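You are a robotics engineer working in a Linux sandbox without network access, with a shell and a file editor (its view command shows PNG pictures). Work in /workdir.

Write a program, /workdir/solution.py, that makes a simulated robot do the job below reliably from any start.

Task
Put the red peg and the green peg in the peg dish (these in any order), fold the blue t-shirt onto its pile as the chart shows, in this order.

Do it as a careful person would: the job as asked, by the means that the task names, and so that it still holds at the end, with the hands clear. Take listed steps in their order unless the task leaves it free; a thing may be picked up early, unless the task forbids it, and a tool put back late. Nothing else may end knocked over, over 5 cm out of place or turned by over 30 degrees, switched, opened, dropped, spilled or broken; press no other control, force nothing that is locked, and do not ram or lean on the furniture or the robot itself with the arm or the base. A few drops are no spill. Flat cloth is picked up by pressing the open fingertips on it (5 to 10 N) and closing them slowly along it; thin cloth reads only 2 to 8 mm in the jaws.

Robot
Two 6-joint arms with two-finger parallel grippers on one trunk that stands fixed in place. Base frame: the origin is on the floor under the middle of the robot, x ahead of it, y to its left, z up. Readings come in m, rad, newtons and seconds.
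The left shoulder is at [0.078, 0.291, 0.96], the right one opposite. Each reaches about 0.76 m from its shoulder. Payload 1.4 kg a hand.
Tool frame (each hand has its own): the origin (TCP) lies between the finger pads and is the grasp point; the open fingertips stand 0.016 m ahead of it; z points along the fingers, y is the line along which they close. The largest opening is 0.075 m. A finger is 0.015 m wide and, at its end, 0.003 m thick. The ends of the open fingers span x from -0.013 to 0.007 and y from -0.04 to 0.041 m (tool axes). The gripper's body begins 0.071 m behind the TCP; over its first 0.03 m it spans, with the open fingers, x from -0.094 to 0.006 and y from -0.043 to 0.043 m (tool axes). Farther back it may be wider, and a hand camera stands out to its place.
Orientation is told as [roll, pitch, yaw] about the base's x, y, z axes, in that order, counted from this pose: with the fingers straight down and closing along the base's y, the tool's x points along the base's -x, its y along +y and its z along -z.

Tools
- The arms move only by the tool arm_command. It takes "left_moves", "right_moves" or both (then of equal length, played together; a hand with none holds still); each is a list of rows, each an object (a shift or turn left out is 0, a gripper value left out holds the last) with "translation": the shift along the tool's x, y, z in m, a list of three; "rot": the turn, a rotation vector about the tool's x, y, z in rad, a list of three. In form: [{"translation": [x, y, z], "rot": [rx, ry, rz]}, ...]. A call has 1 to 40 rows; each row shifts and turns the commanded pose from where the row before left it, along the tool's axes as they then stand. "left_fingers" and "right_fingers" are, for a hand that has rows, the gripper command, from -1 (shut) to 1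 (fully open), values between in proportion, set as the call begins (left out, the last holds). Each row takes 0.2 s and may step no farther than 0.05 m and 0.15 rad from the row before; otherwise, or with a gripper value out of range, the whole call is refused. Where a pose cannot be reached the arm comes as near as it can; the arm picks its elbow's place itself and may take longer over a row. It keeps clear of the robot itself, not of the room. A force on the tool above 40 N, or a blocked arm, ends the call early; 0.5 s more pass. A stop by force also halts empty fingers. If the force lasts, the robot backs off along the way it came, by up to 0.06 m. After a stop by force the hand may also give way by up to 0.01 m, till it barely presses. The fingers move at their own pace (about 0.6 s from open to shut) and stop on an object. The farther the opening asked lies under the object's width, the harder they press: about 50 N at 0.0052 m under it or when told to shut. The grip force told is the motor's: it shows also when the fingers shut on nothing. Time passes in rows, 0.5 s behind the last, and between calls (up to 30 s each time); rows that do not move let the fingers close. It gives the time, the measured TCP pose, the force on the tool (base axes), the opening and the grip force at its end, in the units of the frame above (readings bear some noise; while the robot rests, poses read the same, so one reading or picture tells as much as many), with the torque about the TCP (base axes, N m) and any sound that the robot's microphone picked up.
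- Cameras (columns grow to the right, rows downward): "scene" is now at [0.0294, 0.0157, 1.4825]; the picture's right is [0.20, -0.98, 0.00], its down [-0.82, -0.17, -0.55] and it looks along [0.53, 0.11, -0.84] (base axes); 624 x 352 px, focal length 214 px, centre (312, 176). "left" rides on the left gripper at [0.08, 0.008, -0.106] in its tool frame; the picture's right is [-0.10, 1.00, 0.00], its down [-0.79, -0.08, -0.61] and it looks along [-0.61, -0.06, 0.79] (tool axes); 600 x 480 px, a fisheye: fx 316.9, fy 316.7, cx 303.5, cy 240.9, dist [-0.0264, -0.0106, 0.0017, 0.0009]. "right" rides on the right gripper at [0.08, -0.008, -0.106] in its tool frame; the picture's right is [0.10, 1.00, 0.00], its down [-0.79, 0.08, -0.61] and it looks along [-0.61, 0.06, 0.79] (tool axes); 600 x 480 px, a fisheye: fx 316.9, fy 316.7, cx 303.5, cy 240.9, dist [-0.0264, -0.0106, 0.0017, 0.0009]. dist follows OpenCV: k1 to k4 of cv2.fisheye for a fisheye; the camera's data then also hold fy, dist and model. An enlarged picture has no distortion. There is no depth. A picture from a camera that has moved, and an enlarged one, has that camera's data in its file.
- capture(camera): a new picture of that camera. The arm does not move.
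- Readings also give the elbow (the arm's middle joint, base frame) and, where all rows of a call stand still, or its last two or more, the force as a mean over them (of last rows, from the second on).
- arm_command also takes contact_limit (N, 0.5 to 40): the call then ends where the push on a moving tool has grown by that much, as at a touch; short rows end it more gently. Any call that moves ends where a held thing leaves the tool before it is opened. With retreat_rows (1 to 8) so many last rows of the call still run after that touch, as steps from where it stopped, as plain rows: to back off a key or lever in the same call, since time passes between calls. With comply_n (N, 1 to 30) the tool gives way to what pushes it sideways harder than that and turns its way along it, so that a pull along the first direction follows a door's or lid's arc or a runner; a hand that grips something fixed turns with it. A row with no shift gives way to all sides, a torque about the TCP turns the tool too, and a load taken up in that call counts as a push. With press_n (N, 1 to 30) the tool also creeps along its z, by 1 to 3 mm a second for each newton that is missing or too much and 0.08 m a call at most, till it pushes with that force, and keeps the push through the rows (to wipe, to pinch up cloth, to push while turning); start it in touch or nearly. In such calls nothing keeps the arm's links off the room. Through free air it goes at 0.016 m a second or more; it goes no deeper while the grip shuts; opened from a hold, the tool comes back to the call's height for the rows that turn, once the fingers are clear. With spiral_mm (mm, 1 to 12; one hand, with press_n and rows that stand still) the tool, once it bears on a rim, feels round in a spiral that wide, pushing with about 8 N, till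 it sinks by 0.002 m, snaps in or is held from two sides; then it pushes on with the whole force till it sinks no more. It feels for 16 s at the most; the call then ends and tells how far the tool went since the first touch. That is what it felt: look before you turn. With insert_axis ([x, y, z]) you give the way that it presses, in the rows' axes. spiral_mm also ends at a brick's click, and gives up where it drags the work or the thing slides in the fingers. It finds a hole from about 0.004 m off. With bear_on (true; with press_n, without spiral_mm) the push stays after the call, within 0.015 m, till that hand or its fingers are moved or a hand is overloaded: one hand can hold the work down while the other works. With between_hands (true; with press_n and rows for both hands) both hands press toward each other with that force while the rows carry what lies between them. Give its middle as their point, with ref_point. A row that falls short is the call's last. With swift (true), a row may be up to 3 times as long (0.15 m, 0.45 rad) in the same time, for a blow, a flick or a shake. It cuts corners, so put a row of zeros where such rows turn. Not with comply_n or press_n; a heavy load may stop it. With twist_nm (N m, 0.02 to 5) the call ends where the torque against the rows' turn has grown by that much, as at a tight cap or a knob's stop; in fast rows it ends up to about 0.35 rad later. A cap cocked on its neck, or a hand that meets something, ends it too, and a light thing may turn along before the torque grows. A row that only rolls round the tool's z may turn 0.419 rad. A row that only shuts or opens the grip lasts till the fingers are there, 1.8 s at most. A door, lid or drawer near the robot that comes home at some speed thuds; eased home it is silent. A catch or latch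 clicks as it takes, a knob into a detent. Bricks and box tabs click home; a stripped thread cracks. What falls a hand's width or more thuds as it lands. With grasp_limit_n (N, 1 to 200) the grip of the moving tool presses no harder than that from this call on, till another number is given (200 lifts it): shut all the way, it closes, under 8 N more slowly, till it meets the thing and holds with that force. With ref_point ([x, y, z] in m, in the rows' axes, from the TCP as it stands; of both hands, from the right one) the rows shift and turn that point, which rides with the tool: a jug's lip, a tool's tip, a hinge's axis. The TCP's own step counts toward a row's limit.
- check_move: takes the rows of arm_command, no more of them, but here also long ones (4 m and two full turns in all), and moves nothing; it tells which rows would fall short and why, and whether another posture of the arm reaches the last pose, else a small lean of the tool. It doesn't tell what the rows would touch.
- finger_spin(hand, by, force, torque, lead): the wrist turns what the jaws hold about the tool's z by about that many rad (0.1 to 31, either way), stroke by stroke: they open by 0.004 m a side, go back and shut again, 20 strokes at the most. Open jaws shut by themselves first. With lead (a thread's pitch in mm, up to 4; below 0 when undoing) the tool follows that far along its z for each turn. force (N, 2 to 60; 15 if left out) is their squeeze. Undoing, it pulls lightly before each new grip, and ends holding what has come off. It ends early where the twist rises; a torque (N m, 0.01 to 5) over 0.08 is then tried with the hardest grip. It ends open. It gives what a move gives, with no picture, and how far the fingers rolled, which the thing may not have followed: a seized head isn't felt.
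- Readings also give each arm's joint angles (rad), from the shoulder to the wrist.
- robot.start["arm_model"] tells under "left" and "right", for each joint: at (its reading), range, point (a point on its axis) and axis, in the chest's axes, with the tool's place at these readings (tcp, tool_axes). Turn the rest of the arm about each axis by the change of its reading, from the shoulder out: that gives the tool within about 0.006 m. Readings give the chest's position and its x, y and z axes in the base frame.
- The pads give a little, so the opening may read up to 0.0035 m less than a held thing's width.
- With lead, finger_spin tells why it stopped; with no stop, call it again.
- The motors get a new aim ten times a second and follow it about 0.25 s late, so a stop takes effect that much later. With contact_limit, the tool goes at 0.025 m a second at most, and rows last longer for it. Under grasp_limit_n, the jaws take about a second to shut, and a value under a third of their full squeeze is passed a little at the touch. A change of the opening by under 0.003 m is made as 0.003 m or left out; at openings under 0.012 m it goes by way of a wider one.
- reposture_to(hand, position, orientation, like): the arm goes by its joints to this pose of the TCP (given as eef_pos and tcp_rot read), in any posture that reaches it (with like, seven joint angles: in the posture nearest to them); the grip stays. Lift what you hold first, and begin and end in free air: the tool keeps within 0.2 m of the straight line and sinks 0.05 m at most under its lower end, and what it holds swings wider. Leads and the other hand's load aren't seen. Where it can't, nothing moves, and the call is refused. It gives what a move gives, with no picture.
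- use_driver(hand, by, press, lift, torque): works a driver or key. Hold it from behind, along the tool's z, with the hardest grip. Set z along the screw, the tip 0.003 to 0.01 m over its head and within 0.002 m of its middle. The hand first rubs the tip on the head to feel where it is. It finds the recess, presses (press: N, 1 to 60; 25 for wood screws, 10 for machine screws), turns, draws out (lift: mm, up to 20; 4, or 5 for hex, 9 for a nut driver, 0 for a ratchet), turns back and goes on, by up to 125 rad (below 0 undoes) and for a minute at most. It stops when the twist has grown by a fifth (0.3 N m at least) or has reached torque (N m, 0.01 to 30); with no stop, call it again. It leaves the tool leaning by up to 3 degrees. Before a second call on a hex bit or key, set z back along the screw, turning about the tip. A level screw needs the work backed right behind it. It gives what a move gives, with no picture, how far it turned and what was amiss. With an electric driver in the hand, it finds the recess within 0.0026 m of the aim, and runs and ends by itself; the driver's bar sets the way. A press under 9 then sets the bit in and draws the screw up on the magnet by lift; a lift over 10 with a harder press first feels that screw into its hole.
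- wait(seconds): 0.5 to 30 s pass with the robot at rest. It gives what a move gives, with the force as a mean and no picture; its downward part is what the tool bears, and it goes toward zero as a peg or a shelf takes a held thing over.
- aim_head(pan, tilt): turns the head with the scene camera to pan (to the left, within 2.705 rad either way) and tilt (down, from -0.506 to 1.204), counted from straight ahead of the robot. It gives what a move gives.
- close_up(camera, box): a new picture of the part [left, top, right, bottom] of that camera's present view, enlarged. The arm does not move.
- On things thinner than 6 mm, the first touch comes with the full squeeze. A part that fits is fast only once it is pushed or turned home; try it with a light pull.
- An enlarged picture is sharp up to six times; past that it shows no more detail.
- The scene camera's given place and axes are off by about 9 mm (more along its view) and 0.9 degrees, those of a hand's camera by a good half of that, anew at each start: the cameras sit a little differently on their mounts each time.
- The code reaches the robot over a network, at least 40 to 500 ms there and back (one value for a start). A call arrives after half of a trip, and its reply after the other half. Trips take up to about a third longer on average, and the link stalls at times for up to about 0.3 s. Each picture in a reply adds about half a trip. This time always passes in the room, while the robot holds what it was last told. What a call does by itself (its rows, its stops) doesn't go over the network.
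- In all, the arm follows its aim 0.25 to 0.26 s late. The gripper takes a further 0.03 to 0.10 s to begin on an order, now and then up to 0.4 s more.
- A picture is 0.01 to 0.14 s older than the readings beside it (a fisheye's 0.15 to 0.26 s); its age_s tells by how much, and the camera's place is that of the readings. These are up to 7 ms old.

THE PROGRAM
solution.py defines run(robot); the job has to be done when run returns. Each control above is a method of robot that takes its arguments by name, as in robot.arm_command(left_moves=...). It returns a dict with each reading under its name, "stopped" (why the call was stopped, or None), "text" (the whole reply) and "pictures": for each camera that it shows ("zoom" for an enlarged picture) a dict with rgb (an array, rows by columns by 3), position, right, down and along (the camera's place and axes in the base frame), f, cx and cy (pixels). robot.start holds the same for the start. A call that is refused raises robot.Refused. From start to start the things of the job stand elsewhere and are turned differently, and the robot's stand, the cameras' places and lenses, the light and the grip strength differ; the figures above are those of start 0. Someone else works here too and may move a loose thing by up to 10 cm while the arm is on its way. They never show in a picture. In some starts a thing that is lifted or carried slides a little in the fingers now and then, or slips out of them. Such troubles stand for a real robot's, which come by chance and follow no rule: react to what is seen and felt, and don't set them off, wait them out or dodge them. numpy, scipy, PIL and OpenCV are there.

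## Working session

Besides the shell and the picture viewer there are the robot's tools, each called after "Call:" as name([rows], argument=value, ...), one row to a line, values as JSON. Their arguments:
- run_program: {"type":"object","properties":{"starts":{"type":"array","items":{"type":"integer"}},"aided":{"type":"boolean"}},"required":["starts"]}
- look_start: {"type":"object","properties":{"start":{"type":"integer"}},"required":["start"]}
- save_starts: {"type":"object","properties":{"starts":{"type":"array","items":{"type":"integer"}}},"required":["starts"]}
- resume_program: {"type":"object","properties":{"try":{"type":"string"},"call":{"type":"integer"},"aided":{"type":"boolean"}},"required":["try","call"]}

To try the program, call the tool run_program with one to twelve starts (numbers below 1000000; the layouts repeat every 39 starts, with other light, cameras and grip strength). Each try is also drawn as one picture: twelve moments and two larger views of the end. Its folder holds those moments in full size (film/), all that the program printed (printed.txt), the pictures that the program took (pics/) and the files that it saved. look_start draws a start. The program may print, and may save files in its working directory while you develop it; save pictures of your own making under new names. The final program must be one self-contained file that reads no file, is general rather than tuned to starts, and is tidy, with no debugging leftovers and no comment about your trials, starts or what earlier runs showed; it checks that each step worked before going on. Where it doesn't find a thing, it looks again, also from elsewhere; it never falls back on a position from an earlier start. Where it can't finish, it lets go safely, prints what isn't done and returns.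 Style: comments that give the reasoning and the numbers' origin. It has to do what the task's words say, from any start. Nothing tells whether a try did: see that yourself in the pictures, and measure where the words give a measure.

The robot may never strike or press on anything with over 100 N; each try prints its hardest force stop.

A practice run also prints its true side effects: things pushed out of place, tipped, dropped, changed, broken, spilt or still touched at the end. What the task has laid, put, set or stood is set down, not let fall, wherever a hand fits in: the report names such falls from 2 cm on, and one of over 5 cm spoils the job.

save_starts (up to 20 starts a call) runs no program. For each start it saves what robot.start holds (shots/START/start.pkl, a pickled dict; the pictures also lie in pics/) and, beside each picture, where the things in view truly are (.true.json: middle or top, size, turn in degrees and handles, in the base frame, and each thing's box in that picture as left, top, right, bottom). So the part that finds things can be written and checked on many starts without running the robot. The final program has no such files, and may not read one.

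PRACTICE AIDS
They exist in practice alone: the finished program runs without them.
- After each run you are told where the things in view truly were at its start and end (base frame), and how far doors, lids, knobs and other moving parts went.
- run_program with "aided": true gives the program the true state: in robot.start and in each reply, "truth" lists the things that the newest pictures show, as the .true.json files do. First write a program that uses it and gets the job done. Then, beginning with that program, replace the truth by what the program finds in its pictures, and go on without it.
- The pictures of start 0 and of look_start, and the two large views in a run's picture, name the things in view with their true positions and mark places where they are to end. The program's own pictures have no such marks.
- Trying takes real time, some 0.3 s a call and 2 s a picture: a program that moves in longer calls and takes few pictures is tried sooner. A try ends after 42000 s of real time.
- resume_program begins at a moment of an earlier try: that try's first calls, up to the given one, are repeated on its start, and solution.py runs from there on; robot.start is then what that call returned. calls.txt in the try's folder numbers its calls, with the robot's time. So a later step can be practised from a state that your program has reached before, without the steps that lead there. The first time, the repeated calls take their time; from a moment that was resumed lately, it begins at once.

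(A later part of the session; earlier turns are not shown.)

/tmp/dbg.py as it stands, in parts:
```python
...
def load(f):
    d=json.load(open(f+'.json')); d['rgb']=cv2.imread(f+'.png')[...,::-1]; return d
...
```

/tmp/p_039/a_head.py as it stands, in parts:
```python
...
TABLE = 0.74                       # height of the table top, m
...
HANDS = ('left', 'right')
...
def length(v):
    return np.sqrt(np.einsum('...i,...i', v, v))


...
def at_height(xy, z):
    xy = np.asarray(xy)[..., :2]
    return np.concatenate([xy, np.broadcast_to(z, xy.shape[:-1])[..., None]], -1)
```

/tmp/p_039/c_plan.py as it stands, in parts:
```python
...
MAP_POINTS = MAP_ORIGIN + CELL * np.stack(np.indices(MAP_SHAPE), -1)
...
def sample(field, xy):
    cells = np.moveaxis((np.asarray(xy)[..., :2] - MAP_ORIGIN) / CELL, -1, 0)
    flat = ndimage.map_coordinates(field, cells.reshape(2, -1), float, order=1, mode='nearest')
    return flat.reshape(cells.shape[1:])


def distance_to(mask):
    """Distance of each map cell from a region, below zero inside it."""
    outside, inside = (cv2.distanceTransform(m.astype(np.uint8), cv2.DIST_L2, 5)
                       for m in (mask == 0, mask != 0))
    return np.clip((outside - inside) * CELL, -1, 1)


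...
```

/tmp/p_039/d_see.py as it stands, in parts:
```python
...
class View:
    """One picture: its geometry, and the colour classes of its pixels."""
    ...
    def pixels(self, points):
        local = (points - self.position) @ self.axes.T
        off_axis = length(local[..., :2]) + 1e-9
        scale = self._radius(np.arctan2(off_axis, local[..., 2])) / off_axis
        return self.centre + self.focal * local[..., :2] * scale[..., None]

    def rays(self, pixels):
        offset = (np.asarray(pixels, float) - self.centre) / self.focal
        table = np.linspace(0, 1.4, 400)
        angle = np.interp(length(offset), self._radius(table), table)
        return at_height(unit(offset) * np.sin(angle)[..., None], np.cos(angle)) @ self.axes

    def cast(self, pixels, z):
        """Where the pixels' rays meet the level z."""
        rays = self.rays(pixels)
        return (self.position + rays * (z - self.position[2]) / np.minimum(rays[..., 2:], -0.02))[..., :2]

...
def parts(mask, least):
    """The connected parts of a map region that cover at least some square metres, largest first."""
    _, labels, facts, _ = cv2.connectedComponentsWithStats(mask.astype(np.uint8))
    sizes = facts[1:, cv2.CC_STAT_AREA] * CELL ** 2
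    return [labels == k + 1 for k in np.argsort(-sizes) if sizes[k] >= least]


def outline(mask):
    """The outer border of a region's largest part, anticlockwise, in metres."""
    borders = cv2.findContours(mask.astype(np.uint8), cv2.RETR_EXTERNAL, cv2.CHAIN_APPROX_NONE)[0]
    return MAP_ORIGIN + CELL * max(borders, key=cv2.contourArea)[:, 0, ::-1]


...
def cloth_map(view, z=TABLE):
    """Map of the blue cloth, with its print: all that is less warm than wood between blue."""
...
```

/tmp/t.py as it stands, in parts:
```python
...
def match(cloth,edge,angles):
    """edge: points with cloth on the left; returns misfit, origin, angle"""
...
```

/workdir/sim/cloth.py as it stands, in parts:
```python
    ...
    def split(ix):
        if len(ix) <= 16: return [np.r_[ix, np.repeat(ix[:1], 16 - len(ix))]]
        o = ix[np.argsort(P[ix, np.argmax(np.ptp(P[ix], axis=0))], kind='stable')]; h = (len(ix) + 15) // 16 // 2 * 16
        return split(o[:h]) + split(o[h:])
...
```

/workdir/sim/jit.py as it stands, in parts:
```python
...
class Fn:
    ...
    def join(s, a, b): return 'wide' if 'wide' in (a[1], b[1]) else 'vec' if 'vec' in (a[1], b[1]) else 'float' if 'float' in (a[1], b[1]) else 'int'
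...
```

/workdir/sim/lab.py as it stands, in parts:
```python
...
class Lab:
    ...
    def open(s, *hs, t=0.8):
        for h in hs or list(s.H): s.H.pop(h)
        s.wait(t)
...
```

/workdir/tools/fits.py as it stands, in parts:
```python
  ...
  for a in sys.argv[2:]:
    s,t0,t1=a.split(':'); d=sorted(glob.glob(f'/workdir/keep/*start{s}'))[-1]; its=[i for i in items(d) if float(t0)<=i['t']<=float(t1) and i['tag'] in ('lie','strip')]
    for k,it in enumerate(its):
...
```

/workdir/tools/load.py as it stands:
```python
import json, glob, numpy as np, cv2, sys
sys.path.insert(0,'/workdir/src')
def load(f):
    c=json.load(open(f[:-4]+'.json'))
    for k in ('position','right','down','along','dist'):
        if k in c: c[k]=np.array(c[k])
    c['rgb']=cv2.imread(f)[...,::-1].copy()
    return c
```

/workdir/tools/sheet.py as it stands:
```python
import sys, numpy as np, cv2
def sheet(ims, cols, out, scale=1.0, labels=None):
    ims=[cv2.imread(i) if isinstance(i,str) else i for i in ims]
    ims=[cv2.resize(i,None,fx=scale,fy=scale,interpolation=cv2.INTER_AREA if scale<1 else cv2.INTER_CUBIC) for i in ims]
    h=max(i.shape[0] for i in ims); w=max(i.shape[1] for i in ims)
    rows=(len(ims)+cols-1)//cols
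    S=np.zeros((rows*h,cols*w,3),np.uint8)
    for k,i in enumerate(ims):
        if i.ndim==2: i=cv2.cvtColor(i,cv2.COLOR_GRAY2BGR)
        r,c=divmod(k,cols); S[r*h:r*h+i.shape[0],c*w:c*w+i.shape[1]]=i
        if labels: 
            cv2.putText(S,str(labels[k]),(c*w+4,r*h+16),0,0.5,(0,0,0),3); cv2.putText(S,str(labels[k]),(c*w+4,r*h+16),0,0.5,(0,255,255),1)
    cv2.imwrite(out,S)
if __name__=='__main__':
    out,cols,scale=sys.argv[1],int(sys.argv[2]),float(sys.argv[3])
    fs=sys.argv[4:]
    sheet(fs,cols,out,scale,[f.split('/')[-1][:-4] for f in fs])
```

View /workdir/view/a.png

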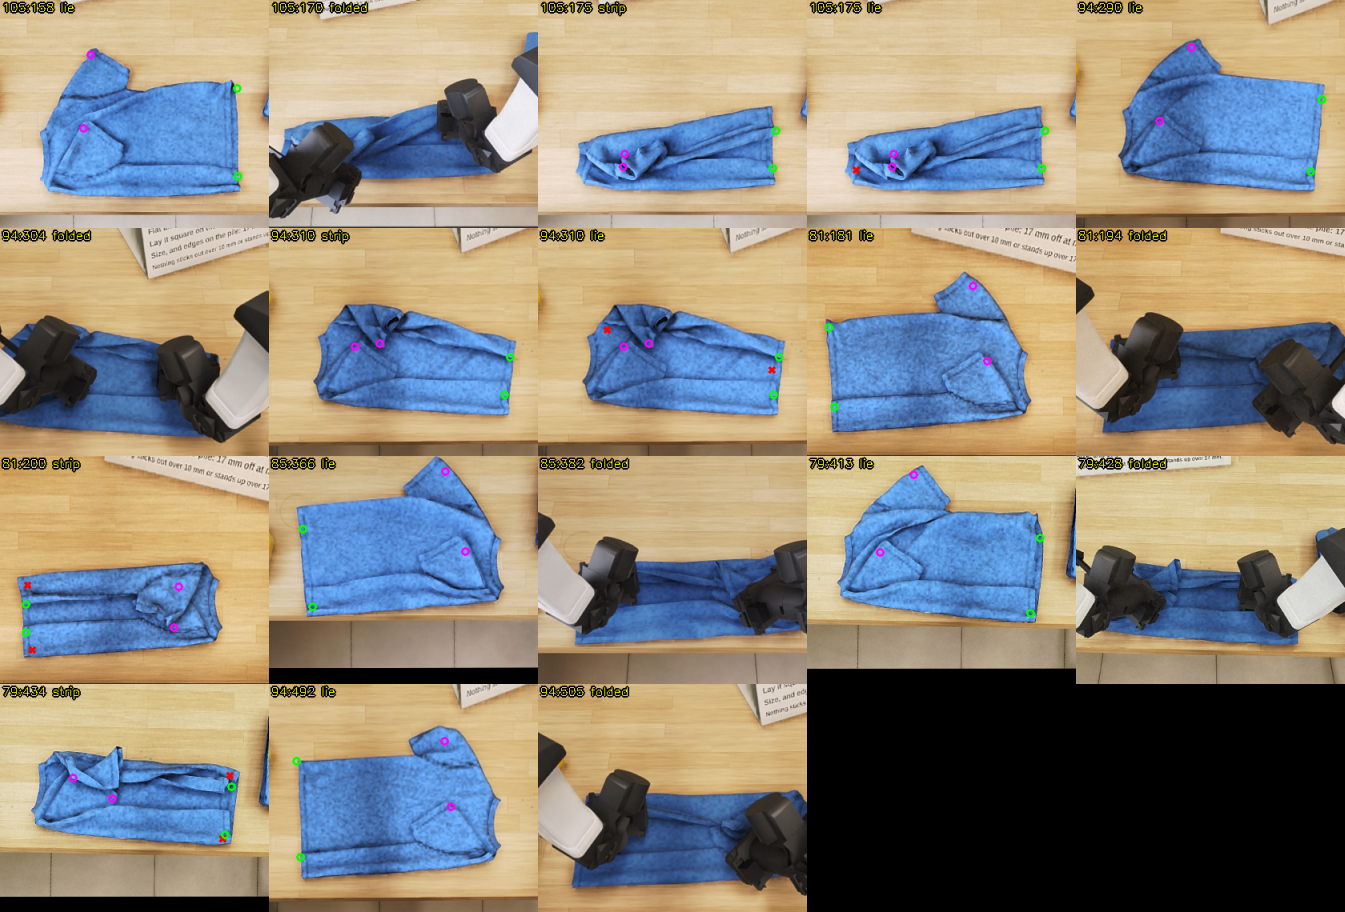

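```bash
cd /workdir && cat > tools/shifts.py <<'E'
# every seen_shift of a batch: hand picture, the head map it was matched with
import sys,re,glob,pickle; sys.path.insert(0,'/workdir/tools')
from turns import *
def cases(d):
    L=open(d+'/log.txt').read().split('\n'); F={c:sorted(glob.glob(d+f'/pics/*_{c}.png')) for c in ('zoom','left','right')}; k={'zoom':-1,'left':0,'right':0}; t=0; pose={}; mounts=([],[]); last=None
    for i,l in enumerate(L):
        m=re.match(r' *\d+ t=([\d.]+)',l)
        if m: t=float(m.group(1))
        if re.match(r' *\d+ t=.* close_up',l):
            k['zoom']+=1
            if 'TRUE seen' in L[i+1]: last=F['zoom'][k['zoom']]
        m=re.match(r' *\d+ t=.* capture camera=(left|right)',l)
        if m: cam=m.group(1)
        m=re.match(r' *# mount (\d) \[(.*)\]',l)
        if m: mounts[int(m.group(1))].append(np.array(m.group(2).split(),float)/1000)
        m=re.match(r' *# shift \[(.*)\] misfit (\S+)',l)
        if m:
            h=re.match(r' *# hover (\d) \[(.*)\] closing (\S+) tilt (\S+)',L[i+1]); n=int(os.path.basename(last)[:3])
            cam=HANDS[int(h.group(1))]; nth=sum(1 for x in L[max(j for j in range(i) if 'TRUE seen' in L[j]):i] if f'capture camera={cam}' in x)
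            f=[f for f in F[cam] if int(os.path.basename(f)[:3])>n]
            yield dict(d=d,t=t,hand=int(h.group(1)),point=np.array(h.group(2).split(),float),tilt=float(h.group(4)),shift=np.array(m.group(1).split(),float),misfit=float(m.group(2)),zoom=last,files=f[:4],mount=np.median(mounts[int(h.group(1))],0))
import os
if __name__=='__main__':
    for d in sys.argv[1:]:
        C=list(cases(d))
        for hand in (0,1):
            c=[x for x in C if x['hand']==hand]
            if not c: continue
            med=np.median([x['shift'] for x in c],0)
            print(d[-3:],hand,med,' '.join(f"{x['t']:.0f}:{length(x['shift']-med)*1000:.0f}/{x['misfit']*1000:.0f}" for x in c if length(x['shift']-med)>0.012 or x['misfit']>0.03),len(c))
E
python tools/shifts.py keep/039*; ls keep/039_start105/pics | grep png | sed -n 60,75p | tr '\n' ' '
```

```text
105 0 [-0.012  0.005] 105:19/35 124:19/23 163:46/57 179:4/33 285:10/33 370:6/41 388:6/32 471:14/15 18
105 1 [-0.001  0.004] 71:24/62 285:6/34 302:6/34 453:15/48 17
112 0 [-0.013  0.005] 73:6/48 12
112 1 [-0.014  0.002] 88:6/50 12
t79 0 [-0.016  0.002] 116:8/43 438:13/35 488:14/43 13
t79 1 [-0.01   0.007] 130:8/56 259:4/52 302:6/44 488:0/68 11
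t80 0 [-0.005 -0.007] 292:26/43 365:11/40 10
t80 1 [-0.006  0.001] 67:5/34 171:8/32 212:0/36 387:20/32 11
t81 0 [-0.009 -0.007] 88:4/37 165:2/31 204:2/32 6
t81 1 [-0.015 -0.003]  6
t84 0 [-0.009 -0.03 ] 123:4/46 300:3/33 366:8/32 12
t84 1 [-0.008 -0.019] 136:5/41 182:14/38 226:15/31 346:16/31 399:2/34 12
t85 0 [-0.024 -0.01 ] 86:4/36 11
t85 1 [-0.024 -0.008] 101:6/42 322:12/27 448:2/36 10
t90 0 [-0.01   0.012] 108:2/38 12
t90 1 [-0.011 -0.001] 93:9/32 205:9/35 9
t94 0 [ 0.011 -0.008] 94:17/19 118:21/44 164:12/15 184:14/15 224:26/130 240:28/66 295:33/56 315:16/50 335:18/31 434:26/14 497:13/21 19
t94 1 [-0.006  0.001] 497:7/33 18
t96 0 [ 0.004 -0.011] 104:20/64 200:20/40 310:13/25 350:15/13 14
t96 1 [-0.006 -0.001] 160:13/23 200:0/34 292:36/103 310:24/40 329:37/113 362:4/47 404:16/50 11
194_zoom.png 197_right.png 203_scene.png 204_zoom.png 206_scene.png 207_zoom.png 209_zoom.png 213_zoom.png 215_left.png 216_right.png 221_scene.png 222_zoom.png 224_zoom.png 228_zoom.png 230_left.png 231_right.png 
numpy/_core/fromnumeric.py:3860: RuntimeWarning: Mean of empty slice.
  return _methods._mean(a, axis=axis, dtype=dtype,
numpy/_core/_methods.py:144: RuntimeWarning: invalid value encountered in scalar divide
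  ret = ret.dtype.type(ret / rcount)
```

```bash
cd /workdir && cat > /tmp/sh.py <<'E'
import sys; sys.path.insert(0,'/workdir/tools')
from shifts import *
tiles=[]
def handpic(c):
    best=None
    for f in c['files']:
        v=View(load(f)); p=v.cast(v.centre,TABLE)
        if v.position[2]<TABLE+0.25 and v.position[2]>TABLE+0.1: return f,v
    return c['files'][0],View(load(c['files'][0]))
if __name__=='__main__':
  for a in sys.argv[1:]:
    s,t,hand=map(int,a.split(':')); d=glob.glob(f'keep/*start{s}')[-1]
    c=next(c for c in cases(d) if abs(c['t']-t)<1 and c['hand']==hand); f,v=handpic(c)
    z=View(load(c['zoom'])); r,col=np.mgrid[:220,:220]; P=c['point']+np.stack([(110-r)/800,(110-col)/800],-1)
    def warp(v): return cv2.remap(v.rgb[...,::-1].copy(),v.pixels(at_height(P,TABLE+0.003)).astype(np.float32),None,cv2.INTER_LINEAR)
    A,B=warp(z),warp(v); cm=sample(cloth_map(v,TABLE+0.003).astype(float),P)>0.5
    cv2.drawContours(B,cv2.findContours(cm.astype(np.uint8),cv2.RETR_LIST,cv2.CHAIN_APPROX_NONE)[0],-1,(0,255,255),1)
    cv2.drawMarker(A,(110,110),(0,0,255),1,9,2); cv2.drawMarker(B,(int(110-800*c['shift'][1]),int(110-800*c['shift'][0])),(0,0,255),1,9,2)
    im=np.hstack([cv2.resize(v.rgb[...,::-1],(232,220)),A,B]); cv2.putText(im,a,(2,14),0,0.5,(0,0,255),2); tiles.append(im)
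  prog.sheet(tiles,2,'view/a.png',1)
E
python /tmp/sh.py 105:163:0 94:224:0 94:295:0 96:292:1 96:329:1 96:104:0 105:71:1 94:434:0 2>&1 | grep -v Warn
```

```text
  return _methods._mean(a, axis=axis, dtype=dtype,
  ret = ret.dtype.type(ret / rcount)
```

View /workdir/view/a.png

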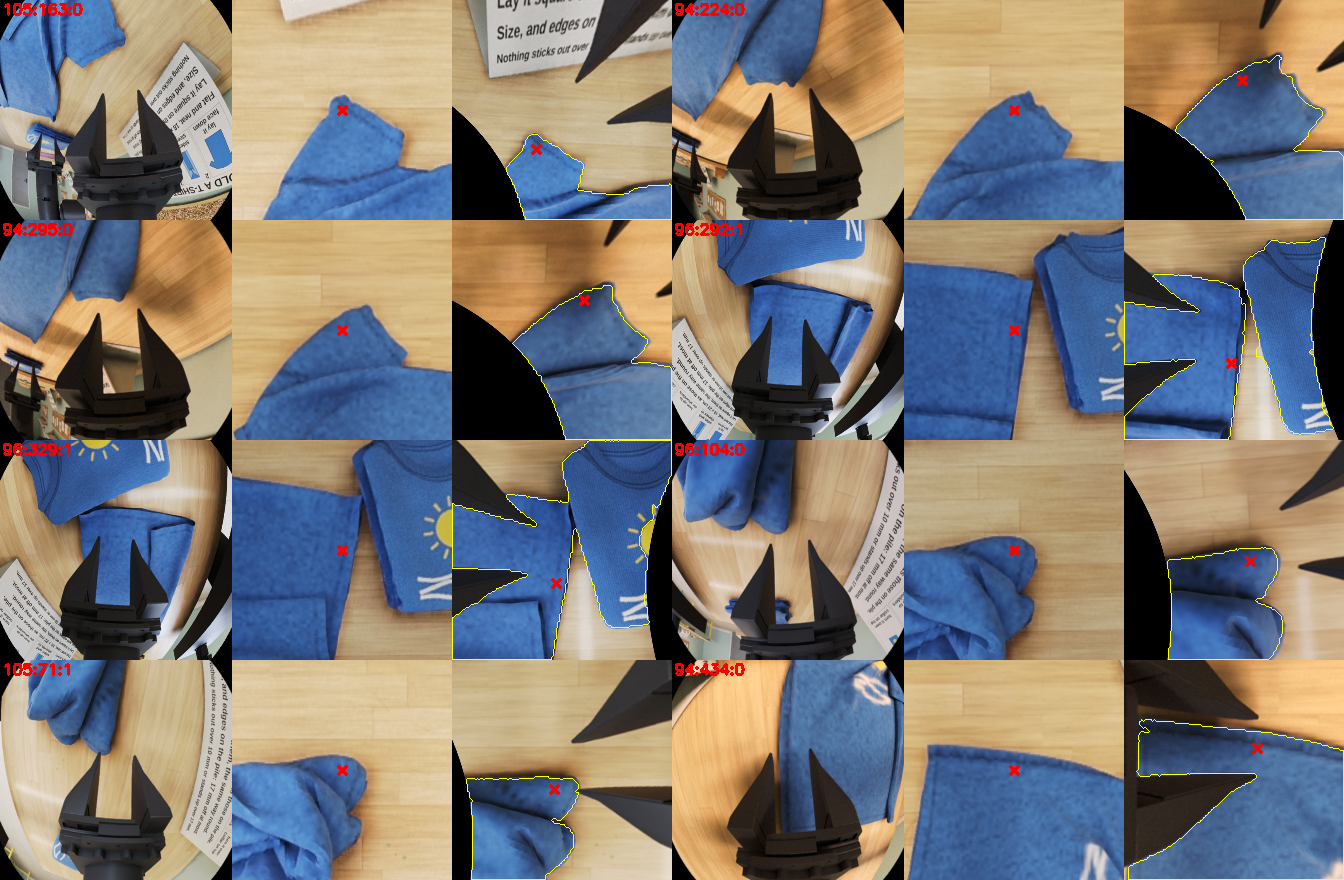

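```bash
cd /workdir && grep -n -B12 -A10 'shift \[-0.049  0.032\]' keep/039_start105/log.txt | cut -c1-220; grep -B10 -A10 'misfit 0.1(3|2)\|misfit 0.1[23]' keep/039_start94/log.txt | cut -c1-200 | head -30;  grep 'mount 0' keep/039_start94/log.txt | head -8
```

```text
444-   # pair gap 0.0764 cost 0.4557
445-   # transit fault 0.0
446-119 t=162.6 cpu 1.0 real 7 arm_command right_moves=10 right_fingers=0.07 left_moves=10 left_fingers=0.07 swift=True
447-      l p=[0.555 0.095 0.824] F=[-5.5, 2.3, -0.8] w=0.0394
448-      r p=[ 0.498 -0.189  0.825] F=[1.6, 1.0, -0.2] w=0.0406
449-   # lag mm [-4.  1.  2.] [-4. -2.  0.] mrad [ -0.  15. -18.   2.  10.  -4.] [ -3. -20.  42. -40.   5.  -9.]
450-120 t=None cpu 0.0 real 2 capture camera=right
451-   # mount 1 [  6.103  -1.79  -13.496]
452-   # shift [-0.001 -0.002] misfit 0.0163
453-   # hover 1 [ 0.5   -0.192] closing -177.6509 tilt 0.0
454-121 t=None cpu 0.2 real 3 capture camera=left
455-   # mount 0 [-5.122 -2.265 -6.204]
456:   # shift [-0.049  0.032] misfit 0.0571
457-   # hover 0 [0.576 0.088] closing 36.7266 tilt 0.3
458-   # press fault 0.0029
459-122 t=165.4 cpu 0.3 real 43 arm_command right_moves=8 left_moves=8
460-      l p=[0.51  0.129 0.755] F=[-6.4, 2.6, 9.5] w=0.0394
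461-      r p=[ 0.498 -0.191  0.758] F=[0.6, 2.0, 10.7] w=0.0406
462-   # lag mm [17.  3. 27.] [ 8. -4. 27.] mrad [ -5.  46.  31. -20. -26.  -7.] [  1.  53.  12. -31.   5.  -3.]
463-123 t=166.6 cpu 0.0 real 33 arm_command right_moves=3 right_fingers=-1.0 left_moves=3 left_fingers=-1.0
464-      l p=[0.512 0.128 0.755] F=[-1.5, 0.9, 8.0] w=0.0027
465-      r p=[ 0.491 -0.193  0.758] F=[-2.0, 0.0, 10.5] w=0.0031
466-   # lag mm [ 9.  1. 27.] [11. -5. 27.] mrad [ -5.  45.  31. -50. -25.  -9.] [ -1.  53.  13. -18.  -0.  -5.]
143 t=224.4 cpu 0.7 real 14 arm_command right_moves=10 right_fingers=0.07 left_moves=10 left_fingers=0.07 swift=True
      l p=[0.597 0.049 0.838] F=[-5.5, 2.5, 1.0] w=0.0402
      r p=[ 0.492 -0.208  0.824] F=[-2.6, -0.7, -0.2] w=0.0405
   # lag mm [-5.  1.  0.] [ 6. -4. 15.] mrad [ -1.  12. -19.  -1.   9.  -2.] [  0.  36. -25.  29.   5.  -1.]
144 t=None cpu 0.0 real 3 capture camera=right
   # mount 1 [-3.529  6.412  1.98 ]
   # shift [-0.008 -0.001] misfit 0.0158
   # hover 1 [ 0.5   -0.211] closing 174.0985 tilt 0.0
145 t=None cpu 0.3 real 4 capture camera=left
   # mount 0 [-14.186  -1.795   5.473]
   # shift [ 0.037 -0.011] misfit 0.1295
   # hover 0 [0.598 0.054] closing 53.0313 tilt 0.45
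   # press fault 0.0042
146 t=228.5 cpu 0.3 real 61 arm_command right_moves=10 left_moves=10
      l p=[0.627 0.047 0.761] F=[1.5, 0.1, 10.4] w=0.0402
      r p=[ 0.49  -0.212  0.756] F=[-2.8, 0.1, 8.2] w=0.0405
   # lag mm [14. -0. 24.] [ 40. -20.  56.] mrad [ -1.  50.  13. -12. -25.   4.] [-0. 50. 68. 55. 11. -7.]
147 t=229.8 cpu 0.0 real 55 arm_command right_moves=3 right_fingers=-1.0 left_moves=3 left_fingers=-1.0
      l p=[0.626 0.046 0.761] F=[2.7, -1.1, 10.9] w=0.0
      r p=[ 0.485 -0.212  0.756] F=[-3.8, -0.6, 8.6] w=0.0042
   # lag mm [ 9. -1. 24.] [ 38. -21.  56.] mrad [ -1.  50.  11. -28. -22.  -1.] [-0. 50. 67. 49. 20. -4.]
   # mount 0 [-8.052 -3.325  8.165]
   # mount 0 [-9.325 -2.563  7.377]
   # mount 0 [-14.186  -1.795   5.473]
   # mount 0 [-15.663  -1.787   3.882]
   # mount 0 [-15.125  -1.223   5.805]
   # mount 0 [-7.451 -3.671  7.426]
   # mount 0 [-10.195  -0.939  11.913]
   # mount 0 [-7.223 -4.357  9.232]
```

```bash
cd /workdir && cat > /tmp/pnp.py <<'E'
import sys; sys.path.insert(0,'/tmp')
from sh import *
from scipy.optimize import least_squares
import warnings; warnings.simplefilter('ignore')
def setup(c):
    f,v=handpic(c); z=View(load(c['zoom'])); cloth=cloth_map(z,TABLE+0.003)
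    cloth=min(parts(cloth,0.006),key=lambda m:length(MAP_POINTS[m]-c['point']).min())
    s=1 if c['hand']==0 else -1
    camax=np.array([[-0.10*s,1,0],[-0.79,-0.08*s,-0.61],[-0.61,-0.06*s,0.79]]); U,_,Vt=np.linalg.svd(v.axes.T@camax); axes=U@Vt
    tip=v.position-axes@np.array([0.08,0.008*s,-0.122]); v.position=v.position+axes@c['mount']
    dark=(v.light<np.log(75))&~v.blue; hidden=cv2.dilate(dark.astype(np.uint8),np.ones((7,7)))>0
    return f,v,cloth,tip,axes,hidden
def fit(c):
    f,v,cloth,tip,axes,hidden=setup(c); field=distance_to(cloth)
    b=v.blue.astype(np.uint8); b=cv2.morphologyEx(b,cv2.MORPH_OPEN,np.ones((3,3))); b=cv2.morphologyEx(b,cv2.MORPH_CLOSE,np.ones((15,15)))
    edge=(cv2.dilate(b,np.ones((3,3)))>b)&~hidden; r,col=np.nonzero(edge); px=np.c_[col,r][::3]
    P=v.cast(px,TABLE+0.003); ok=(length(P-c['point'])<0.25)&(np.abs(sample(field,P-c['shift']))<0.03); rays=v.rays(px[ok])
    def res(x):
        R=Rotation.from_rotvec(x[3:]).as_matrix(); C=tip+x[:3]+R@(v.position-tip); d=rays@R.T
        P=(C+d*(TABLE+0.003-C[2])/d[:,2:])[:,:2]
        return np.r_[sample(field,P)/0.004/np.sqrt(len(P)/30),x[2]/0.01,x[3:]/0.07]
    o=least_squares(res,np.r_[-c['shift'],0,0,0,0],loss='soft_l1',x_scale=[.01]*3+[.05]*3,diff_step=None)
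    return o.x,o.cost,len(rays),axes,f
if __name__=='__main__':
  for d in sys.argv[1:]:
    for c in cases(d):
        if c['t']<150: continue
        try: x,cost,n,axes,f=fit(c)
        except Exception as e: continue
        if n>60: print(d[-3:],f"{c['t']:.0f} h{c['hand']} tilt {c['tilt']:.2f}",c['point'],'shift',(c['shift']*1000).round(),'pnp',(-x[:2]*1000).round(),'dz %.0f'%(x[2]*1000),'rot(tool)',np.degrees(axes.T@x[3:]).round(1),'cost %.1f'%cost,n,f[-13:])
E
python /tmp/pnp.py keep/039_start105 keep/039_start94 2>&1 | cut -c1-200 | awk '$2<300'
```

```text
105 163 h1 tilt 0.00 [ 0.5   -0.192] shift [-1. -2.] pnp [-4. -2.] dz -11 rot(tool) [-2.7 -3.5  0.1] cost 4.9 178 142_right.png
105 163 h0 tilt 0.30 [0.576 0.088] shift [-49.  32.] pnp [-51.  21.] dz 14 rot(tool) [ 6.9  1.6 -2.3] cost 7.7 141 /143_left.png
105 179 h0 tilt 0.00 [0.328 0.186] shift [-8.  7.] pnp [ -7. -11.] dz 1 rot(tool) [  2.6 -15.4  -1. ] cost 24.3 145 /156_left.png
105 191 h1 tilt 0.00 [ 0.422 -0.152] shift [-1.  0.] pnp [ 2. -0.] dz 3 rot(tool) [0.8 0.7 1. ] cost 3.9 176 166_right.png
105 210 h0 tilt 0.00 [0.438 0.006] shift [-4. 11.] pnp [ 3. 17.] dz -3 rot(tool) [-5.4 -4.2 -3.6] cost 14.0 299 /182_left.png
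105 229 h1 tilt 0.00 [ 0.526 -0.106] shift [-11.   6.] pnp [-9.  1.] dz -7 rot(tool) [-2.1  0.  -1.9] cost 12.5 102 197_right.png
105 250 h0 tilt 0.00 [0.408 0.18 ] shift [-23.   7.] pnp [-20.   5.] dz -8 rot(tool) [ 0.7 -3.9 -0.6] cost 67.8 251 /215_left.png
105 250 h1 tilt 0.00 [ 0.457 -0.151] shift [-1.  2.] pnp [-8. -1.] dz -12 rot(tool) [-2.5 -2.3 -1.6] cost 5.3 188 216_right.png
105 267 h0 tilt 0.00 [0.537 0.176] shift [-15.   5.] pnp [-15.   1.] dz -2 rot(tool) [ 2.  -3.6 -1.1] cost 6.6 188 /230_left.png
105 267 h1 tilt 0.00 [ 0.501 -0.149] shift [-1.  4.] pnp [4. 5.] dz -14 rot(tool) [-0.9 -7.4  1.8] cost 15.5 164 231_right.png
105 285 h0 tilt 0.00 [0.426 0.212] shift [-21.   1.] pnp [-30.   2.] dz -10 rot(tool) [ 2.8  0.2 -1.5] cost 64.3 289 /245_left.png
105 285 h1 tilt 0.00 [ 0.485 -0.124] shift [-5.  0.] pnp [-2. -1.] dz -9 rot(tool) [-0.3 -0.9 -1.2] cost 17.2 169 246_right.png
t94 164 h1 tilt 0.00 [ 0.467 -0.12 ] shift [-3.  5.] pnp [-0.  2.] dz -3 rot(tool) [ 4.7 -2.8 -2.1] cost 4.3 192 121_right.png
t94 164 h0 tilt 0.00 [0.456 0.183] shift [-1. -5.] pnp [ 1. -6.] dz -11 rot(tool) [ 0.4 -3.6 -2. ] cost 11.4 152 /122_left.png
t94 184 h1 tilt 0.00 [ 0.494 -0.24 ] shift [-6. -1.] pnp [-2. -6.] dz -2 rot(tool) [ 3.9  4.7 -0.1] cost 5.7 141 137_right.png
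t94 184 h0 tilt 0.00 [0.513 0.124] shift [-2. -4.] pnp [7. 0.] dz -4 rot(tool) [-1.1  2.6 -1.7] cost 4.6 164 /138_left.png
t94 204 h1 tilt 0.00 [ 0.448 -0.213] shift [-7.  1.] pnp [-4.  2.] dz -1 rot(tool) [ 1.9 -0.9  0.4] cost 4.4 188 153_right.png
t94 204 h0 tilt 0.00 [0.478 0.159] shift [ 1. -6.] pnp [ 6. -4.] dz -13 rot(tool) [-0.8 -2.5 -2.3] cost 10.3 164 /154_left.png
t94 224 h1 tilt 0.00 [ 0.5   -0.211] shift [-8. -1.] pnp [-7. -1.] dz -5 rot(tool) [ 1.2 -0.6 -0.8] cost 2.1 164 169_right.png
t94 224 h0 tilt 0.45 [0.598 0.054] shift [ 37. -11.] pnp [1. 2.] dz -33 rot(tool) [ 2.8 14.5 -2.9] cost 13.8 148 /170_left.png
t94 240 h1 tilt 0.00 [ 0.504 -0.214] shift [-4. -1.] pnp [-3. -1.] dz -5 rot(tool) [ 1.6 -0.3  0.2] cost 2.4 193 179_right.png
t94 240 h0 tilt 0.45 [0.598 0.05 ] shift [ 37. -17.] pnp [4. 4.] dz -26 rot(tool) [-1.5  9.4 -1.1] cost 11.3 218 /180_left.png
t94 254 h1 tilt 0.00 [ 0.452 -0.222] shift [-6. -1.] pnp [-8. -1.] dz -5 rot(tool) [ 0.9 -0.7 -0.4] cost 3.3 204 189_right.png
t94 254 h0 tilt 0.00 [0.489 0.145] shift [-1. -8.] pnp [ -4. -11.] dz -20 rot(tool) [ 1.9 -5.5 -4. ] cost 19.2 195 /190_left.png
t94 274 h1 tilt 0.00 [ 0.438 -0.215] shift [-8.  2.] pnp [-6.  1.] dz -6 rot(tool) [ 1.6 -2.5 -1. ] cost 4.3 177 203_right.png
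t94 274 h0 tilt 0.00 [0.483 0.149] shift [  7. -10.] pnp [ 6. -8.] dz -16 rot(tool) [-1.1 -2.9 -2.2] cost 16.3 159 /204_left.png
t94 295 h1 tilt 0.00 [ 0.499 -0.216] shift [-9. -1.] pnp [-7. -3.] dz -9 rot(tool) [ 1.1 -1.1 -1.1] cost 2.8 139 219_right.png
t94 295 h0 tilt 0.45 [0.584 0.058] shift [ 37. -28.] pnp [ 9. -6.] dz -22 rot(tool) [ 0.2  8.5 -4.5] cost 9.9 99 /220_left.png
```

```bash
cd /workdir && sed -n 119,123p keep/039_start105/calls.txt | cut -c1-300; cat keep/039_start105/pics/143_left.json; echo; cat keep/039_start94/pics/170_left.json; echo; for s in 105 94 96 81 85 79 90 84 80 112; do python - <<E
import json,glob,numpy as np
a=[json.load(open(f)).get('age_s') for f in sorted(glob.glob('keep/039_start$s/pics/*_left.json'))][1:]
print($s,np.round([min(a),max(a)],2), end='; ')
E
done; python tools/sheet.py view/a.png 2 1 keep/039_start105/pics/143_left.png keep/039_start94/pics/170_left.png
```

```text
119 162.6 s arm_command
120 162.6 s capture
121 162.9 s capture
122 165.4 s arm_command
123 166.6 s arm_command
{"position": [0.4993, 0.1844, 0.8987], "right": [0.8574, 0.5145, 0.0017], "down": [0.3088, -0.5172, 0.7983], "along": [0.4116, -0.684, -0.6023], "f": 316.9, "cx": 303.5, "cy": 240.9, "fy": 316.7, "dist": [-0.0264, -0.0106, 0.0017, 0.0009], "model": "fisheye", "age_s": 0.199}
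{"position": [0.5041, 0.1294, 0.8928], "right": [0.6736, 0.7377, 0.0465], "down": [0.2967, -0.3275, 0.8971], "along": [0.677, -0.5904, -0.4394], "f": 316.9, "cx": 303.5, "cy": 240.9, "fy": 316.7, "dist": [-0.0264, -0.0106, 0.0017, 0.0009], "model": "fisheye", "age_s": 0.223}
105 [0.17 0.2 ]; 94 [0.21 0.24]; 96 [0.19 0.22]; 81 [0.2  0.24]; 85 [0.23 0.26]; 79 [0.16 0.19]; 90 [0.22 0.26]; 84 [0.16 0.18]; 80 [0.15 0.18]; 112 [0.16 0.19]; 
```

View /workdir/view/a.png

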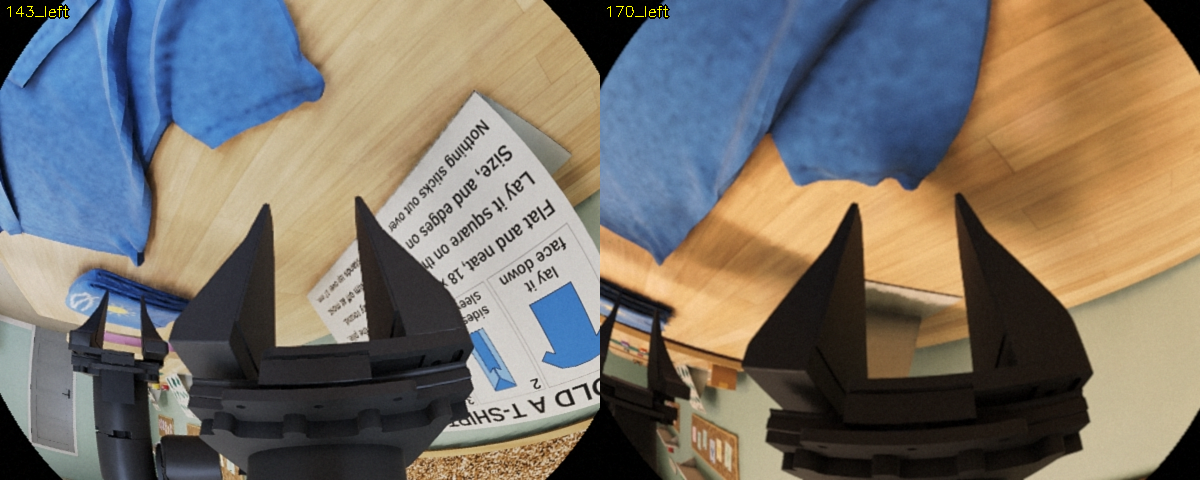

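```bash
cd /workdir && cat > /tmp/x.py <<'E'
import sys; sys.path.insert(0,'/tmp')
from pnp import *
for s,t,other,seen in ((105,163,[0.498,-0.189,0.809],[122,293]),(94,224,[0.492,-0.208,0.808],[17,295])):
    c=next(c for c in cases(f'keep/039_start{s}') if abs(c['t']-t)<1 and c['hand']==0)
    f,v,cloth,tip,axes,hidden=setup(c)
    print(s,'mount',c['mount'],'tip',tip,'other hand px',v.pixels(np.array(other)),'seen',seen,'z axis',axes[:,2])
    x=fit(c)[0]; print(x)
    im=v.rgb[...,::-1].copy(); B=at_height(outline(cloth),TABLE+0.003)
    for p in v.pixels(B+at_height(np.array([-0.012,0.005]) if s==105 else np.array([0.002,-0.006]),0.)): cv2.circle(im,tuple(p.astype(int).tolist()),1,(0,0,255),-1)
    R=Rotation.from_rotvec(x[3:]).as_matrix()
    for p in v.pixels((B-tip-x[:3])@R+tip): cv2.circle(im,tuple(p.astype(int).tolist()),1,(0,255,0),-1)
    tiles.append(im)
prog.sheet(tiles,2,'view/a.png',1)
E
python /tmp/x.py
```

```text
105 mount [-0.001 -0.004 -0.002] tip [0.556 0.09  0.802] other hand px [137.447 344.813] seen [122, 293] z axis [ 0.137 -0.226 -0.965]
[ 0.051 -0.021  0.014 -0.053  0.119  0.006]
94 mount [-0.009 -0.003  0.007] tip [0.599 0.047 0.819] other hand px [ 33.972 269.766] seen [17, 295] z axis [ 0.354 -0.268 -0.896]
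[-0.001 -0.002 -0.033  0.101  0.241  0.024]
```

View /workdir/view/a.png

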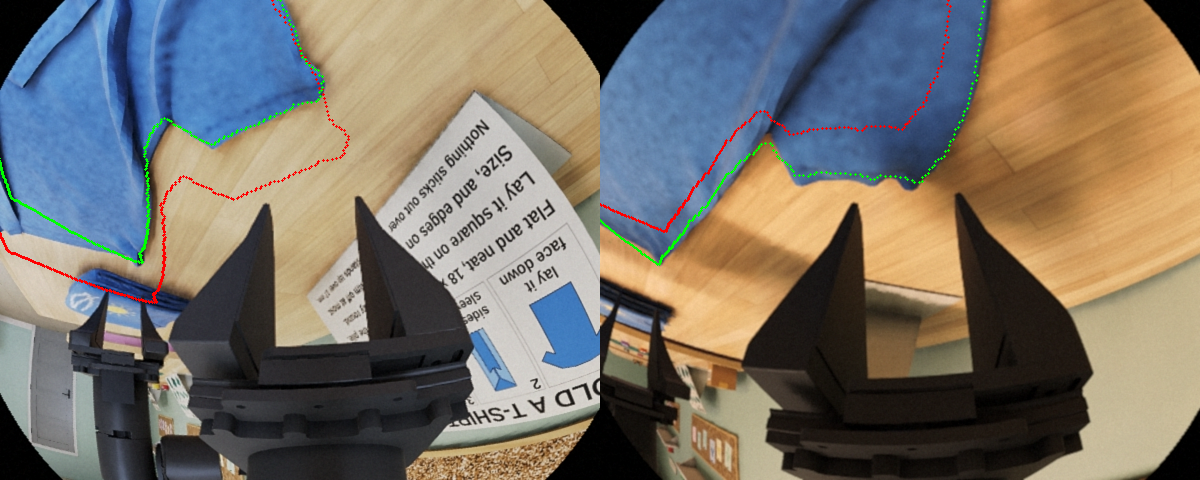

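```bash
cd /workdir && for s in 105 94 81 85 79; do grep -B30 'TRUE folded' keep/039_start$s/log.txt | grep 'TRUE folded\|far fold' | head -2 | sed 's/np.float64//g; s/.neck.*tips/ tips/' | cut -c1-260; done; grep 'TRUE seen' keep/039_start105/log.txt | sed -n 12,13p | cut -c1-200;  python - <<'E'
import json
for f in ('105/pics/142_right','105/pics/143_left'):
    print(open('/workdir/keep/039_start'+f+'.json').read()[:160])
E
ls runs | tail -15; ls runs/039*105/pics | grep -c true
```

```text
   # far fold: widths {1: (0.1625694298905479), 0: 0.16} points {1: (0.21528446554798797), 0: (0.2930139153795076)}
   # TRUE folded {'own_corners': [[0.434, -0.223, 0.763], [0.331, -0.221, 0.744], [0.362, 0.107, 0.754], [0.329, 0.114, 0.771]],  tips [0.306 0.112 0.766] [ 0.433 -0.189  0.76 ]
   # far fold: widths {1: (0.158), 0: 0.16} points {1: (0.2126664320916834), 0: (0.27438619936784014)}
   # TRUE folded {'own_corners': [[0.42, -0.238, 0.761], [0.335, -0.222, 0.747], [0.44, 0.106, 0.752], [0.448, 0.054, 0.763]],  tips [0.437 0.038 0.765] [ 0.423 -0.212  0.762]
   # far fold: widths {0: (0.1593610523213726), 1: 0.16} points {0: (0.2130006060498343), 1: (0.29756398816413476)}
   # TRUE folded {'own_corners': [[0.313, 0.238, 0.748], [0.403, 0.235, 0.77], [0.361, -0.078, 0.773], [0.414, -0.097, 0.748]],  tips [0.402 0.206 0.763] [ 0.343 -0.064  0.763]
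   # far fold: widths {0: (0.1634553518400555), 1: 0.16} points {0: (0.22123226507581784), 1: (0.2749419164128943)}
   # TRUE folded {'own_corners': [[0.384, 0.203, 0.747], [0.465, 0.21, 0.762], [0.44, -0.085, 0.759], [0.492, -0.131, 0.752]],  tips [0.476 0.185 0.761] [ 0.446 -0.111  0.764]
   # far fold: widths {1: (0.16115415554037765), 0: 0.16} points {1: (0.2180840634092798), 0: (0.2531436415916469)}
   # TRUE folded {'own_corners': [[0.472, -0.213, 0.749], [0.369, -0.199, 0.746], [0.493, 0.135, 0.748], [0.457, 0.05, 0.777]],  tips [0.469 0.102 0.764] [ 0.478 -0.176  0.763]
   # TRUE seen {'own_corners': [[0.268, -0.171, 0.819], [0.454, 0.0, 0.742], [0.213, 0.137, 0.749], [0.416, 0.081, 0.744]], 'neck': [0.3, 0.216, 0.742], 'lies_open': 0.39, 'top_z': 0.841, 'size': None
   # TRUE seen {'own_corners': [[0.36, -0.011, 0.754], [0.514, 0.196, 0.81], [0.598, -0.068, 0.754], [0.262, -0.127, 0.749]], 'neck': [0.433, -0.162, 0.742], 'lies_open': 0.61, 'top_z': 0.822, 'size':
{"position": [0.5109, -0.2687, 0.9305], "right": [-0.9895, -0.1445, -0.0003], "down": [-0.1141, 0.7794, 0.6161], "along": [-0.0889, 0.6097, -0.7877], "f": 316.9
{"position": [0.4993, 0.1844, 0.8987], "right": [0.8574, 0.5145, 0.0017], "down": [0.3088, -0.5172, 0.7983], "along": [0.4116, -0.684, -0.6023], "f": 316.9, "cx
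036_start64
037_start64
038_start64
039_start105
039_start110
039_start112
039_start78
039_start79
039_start80
039_start81
039_start84
039_start85
039_start90
039_start94
039_start96
0
```

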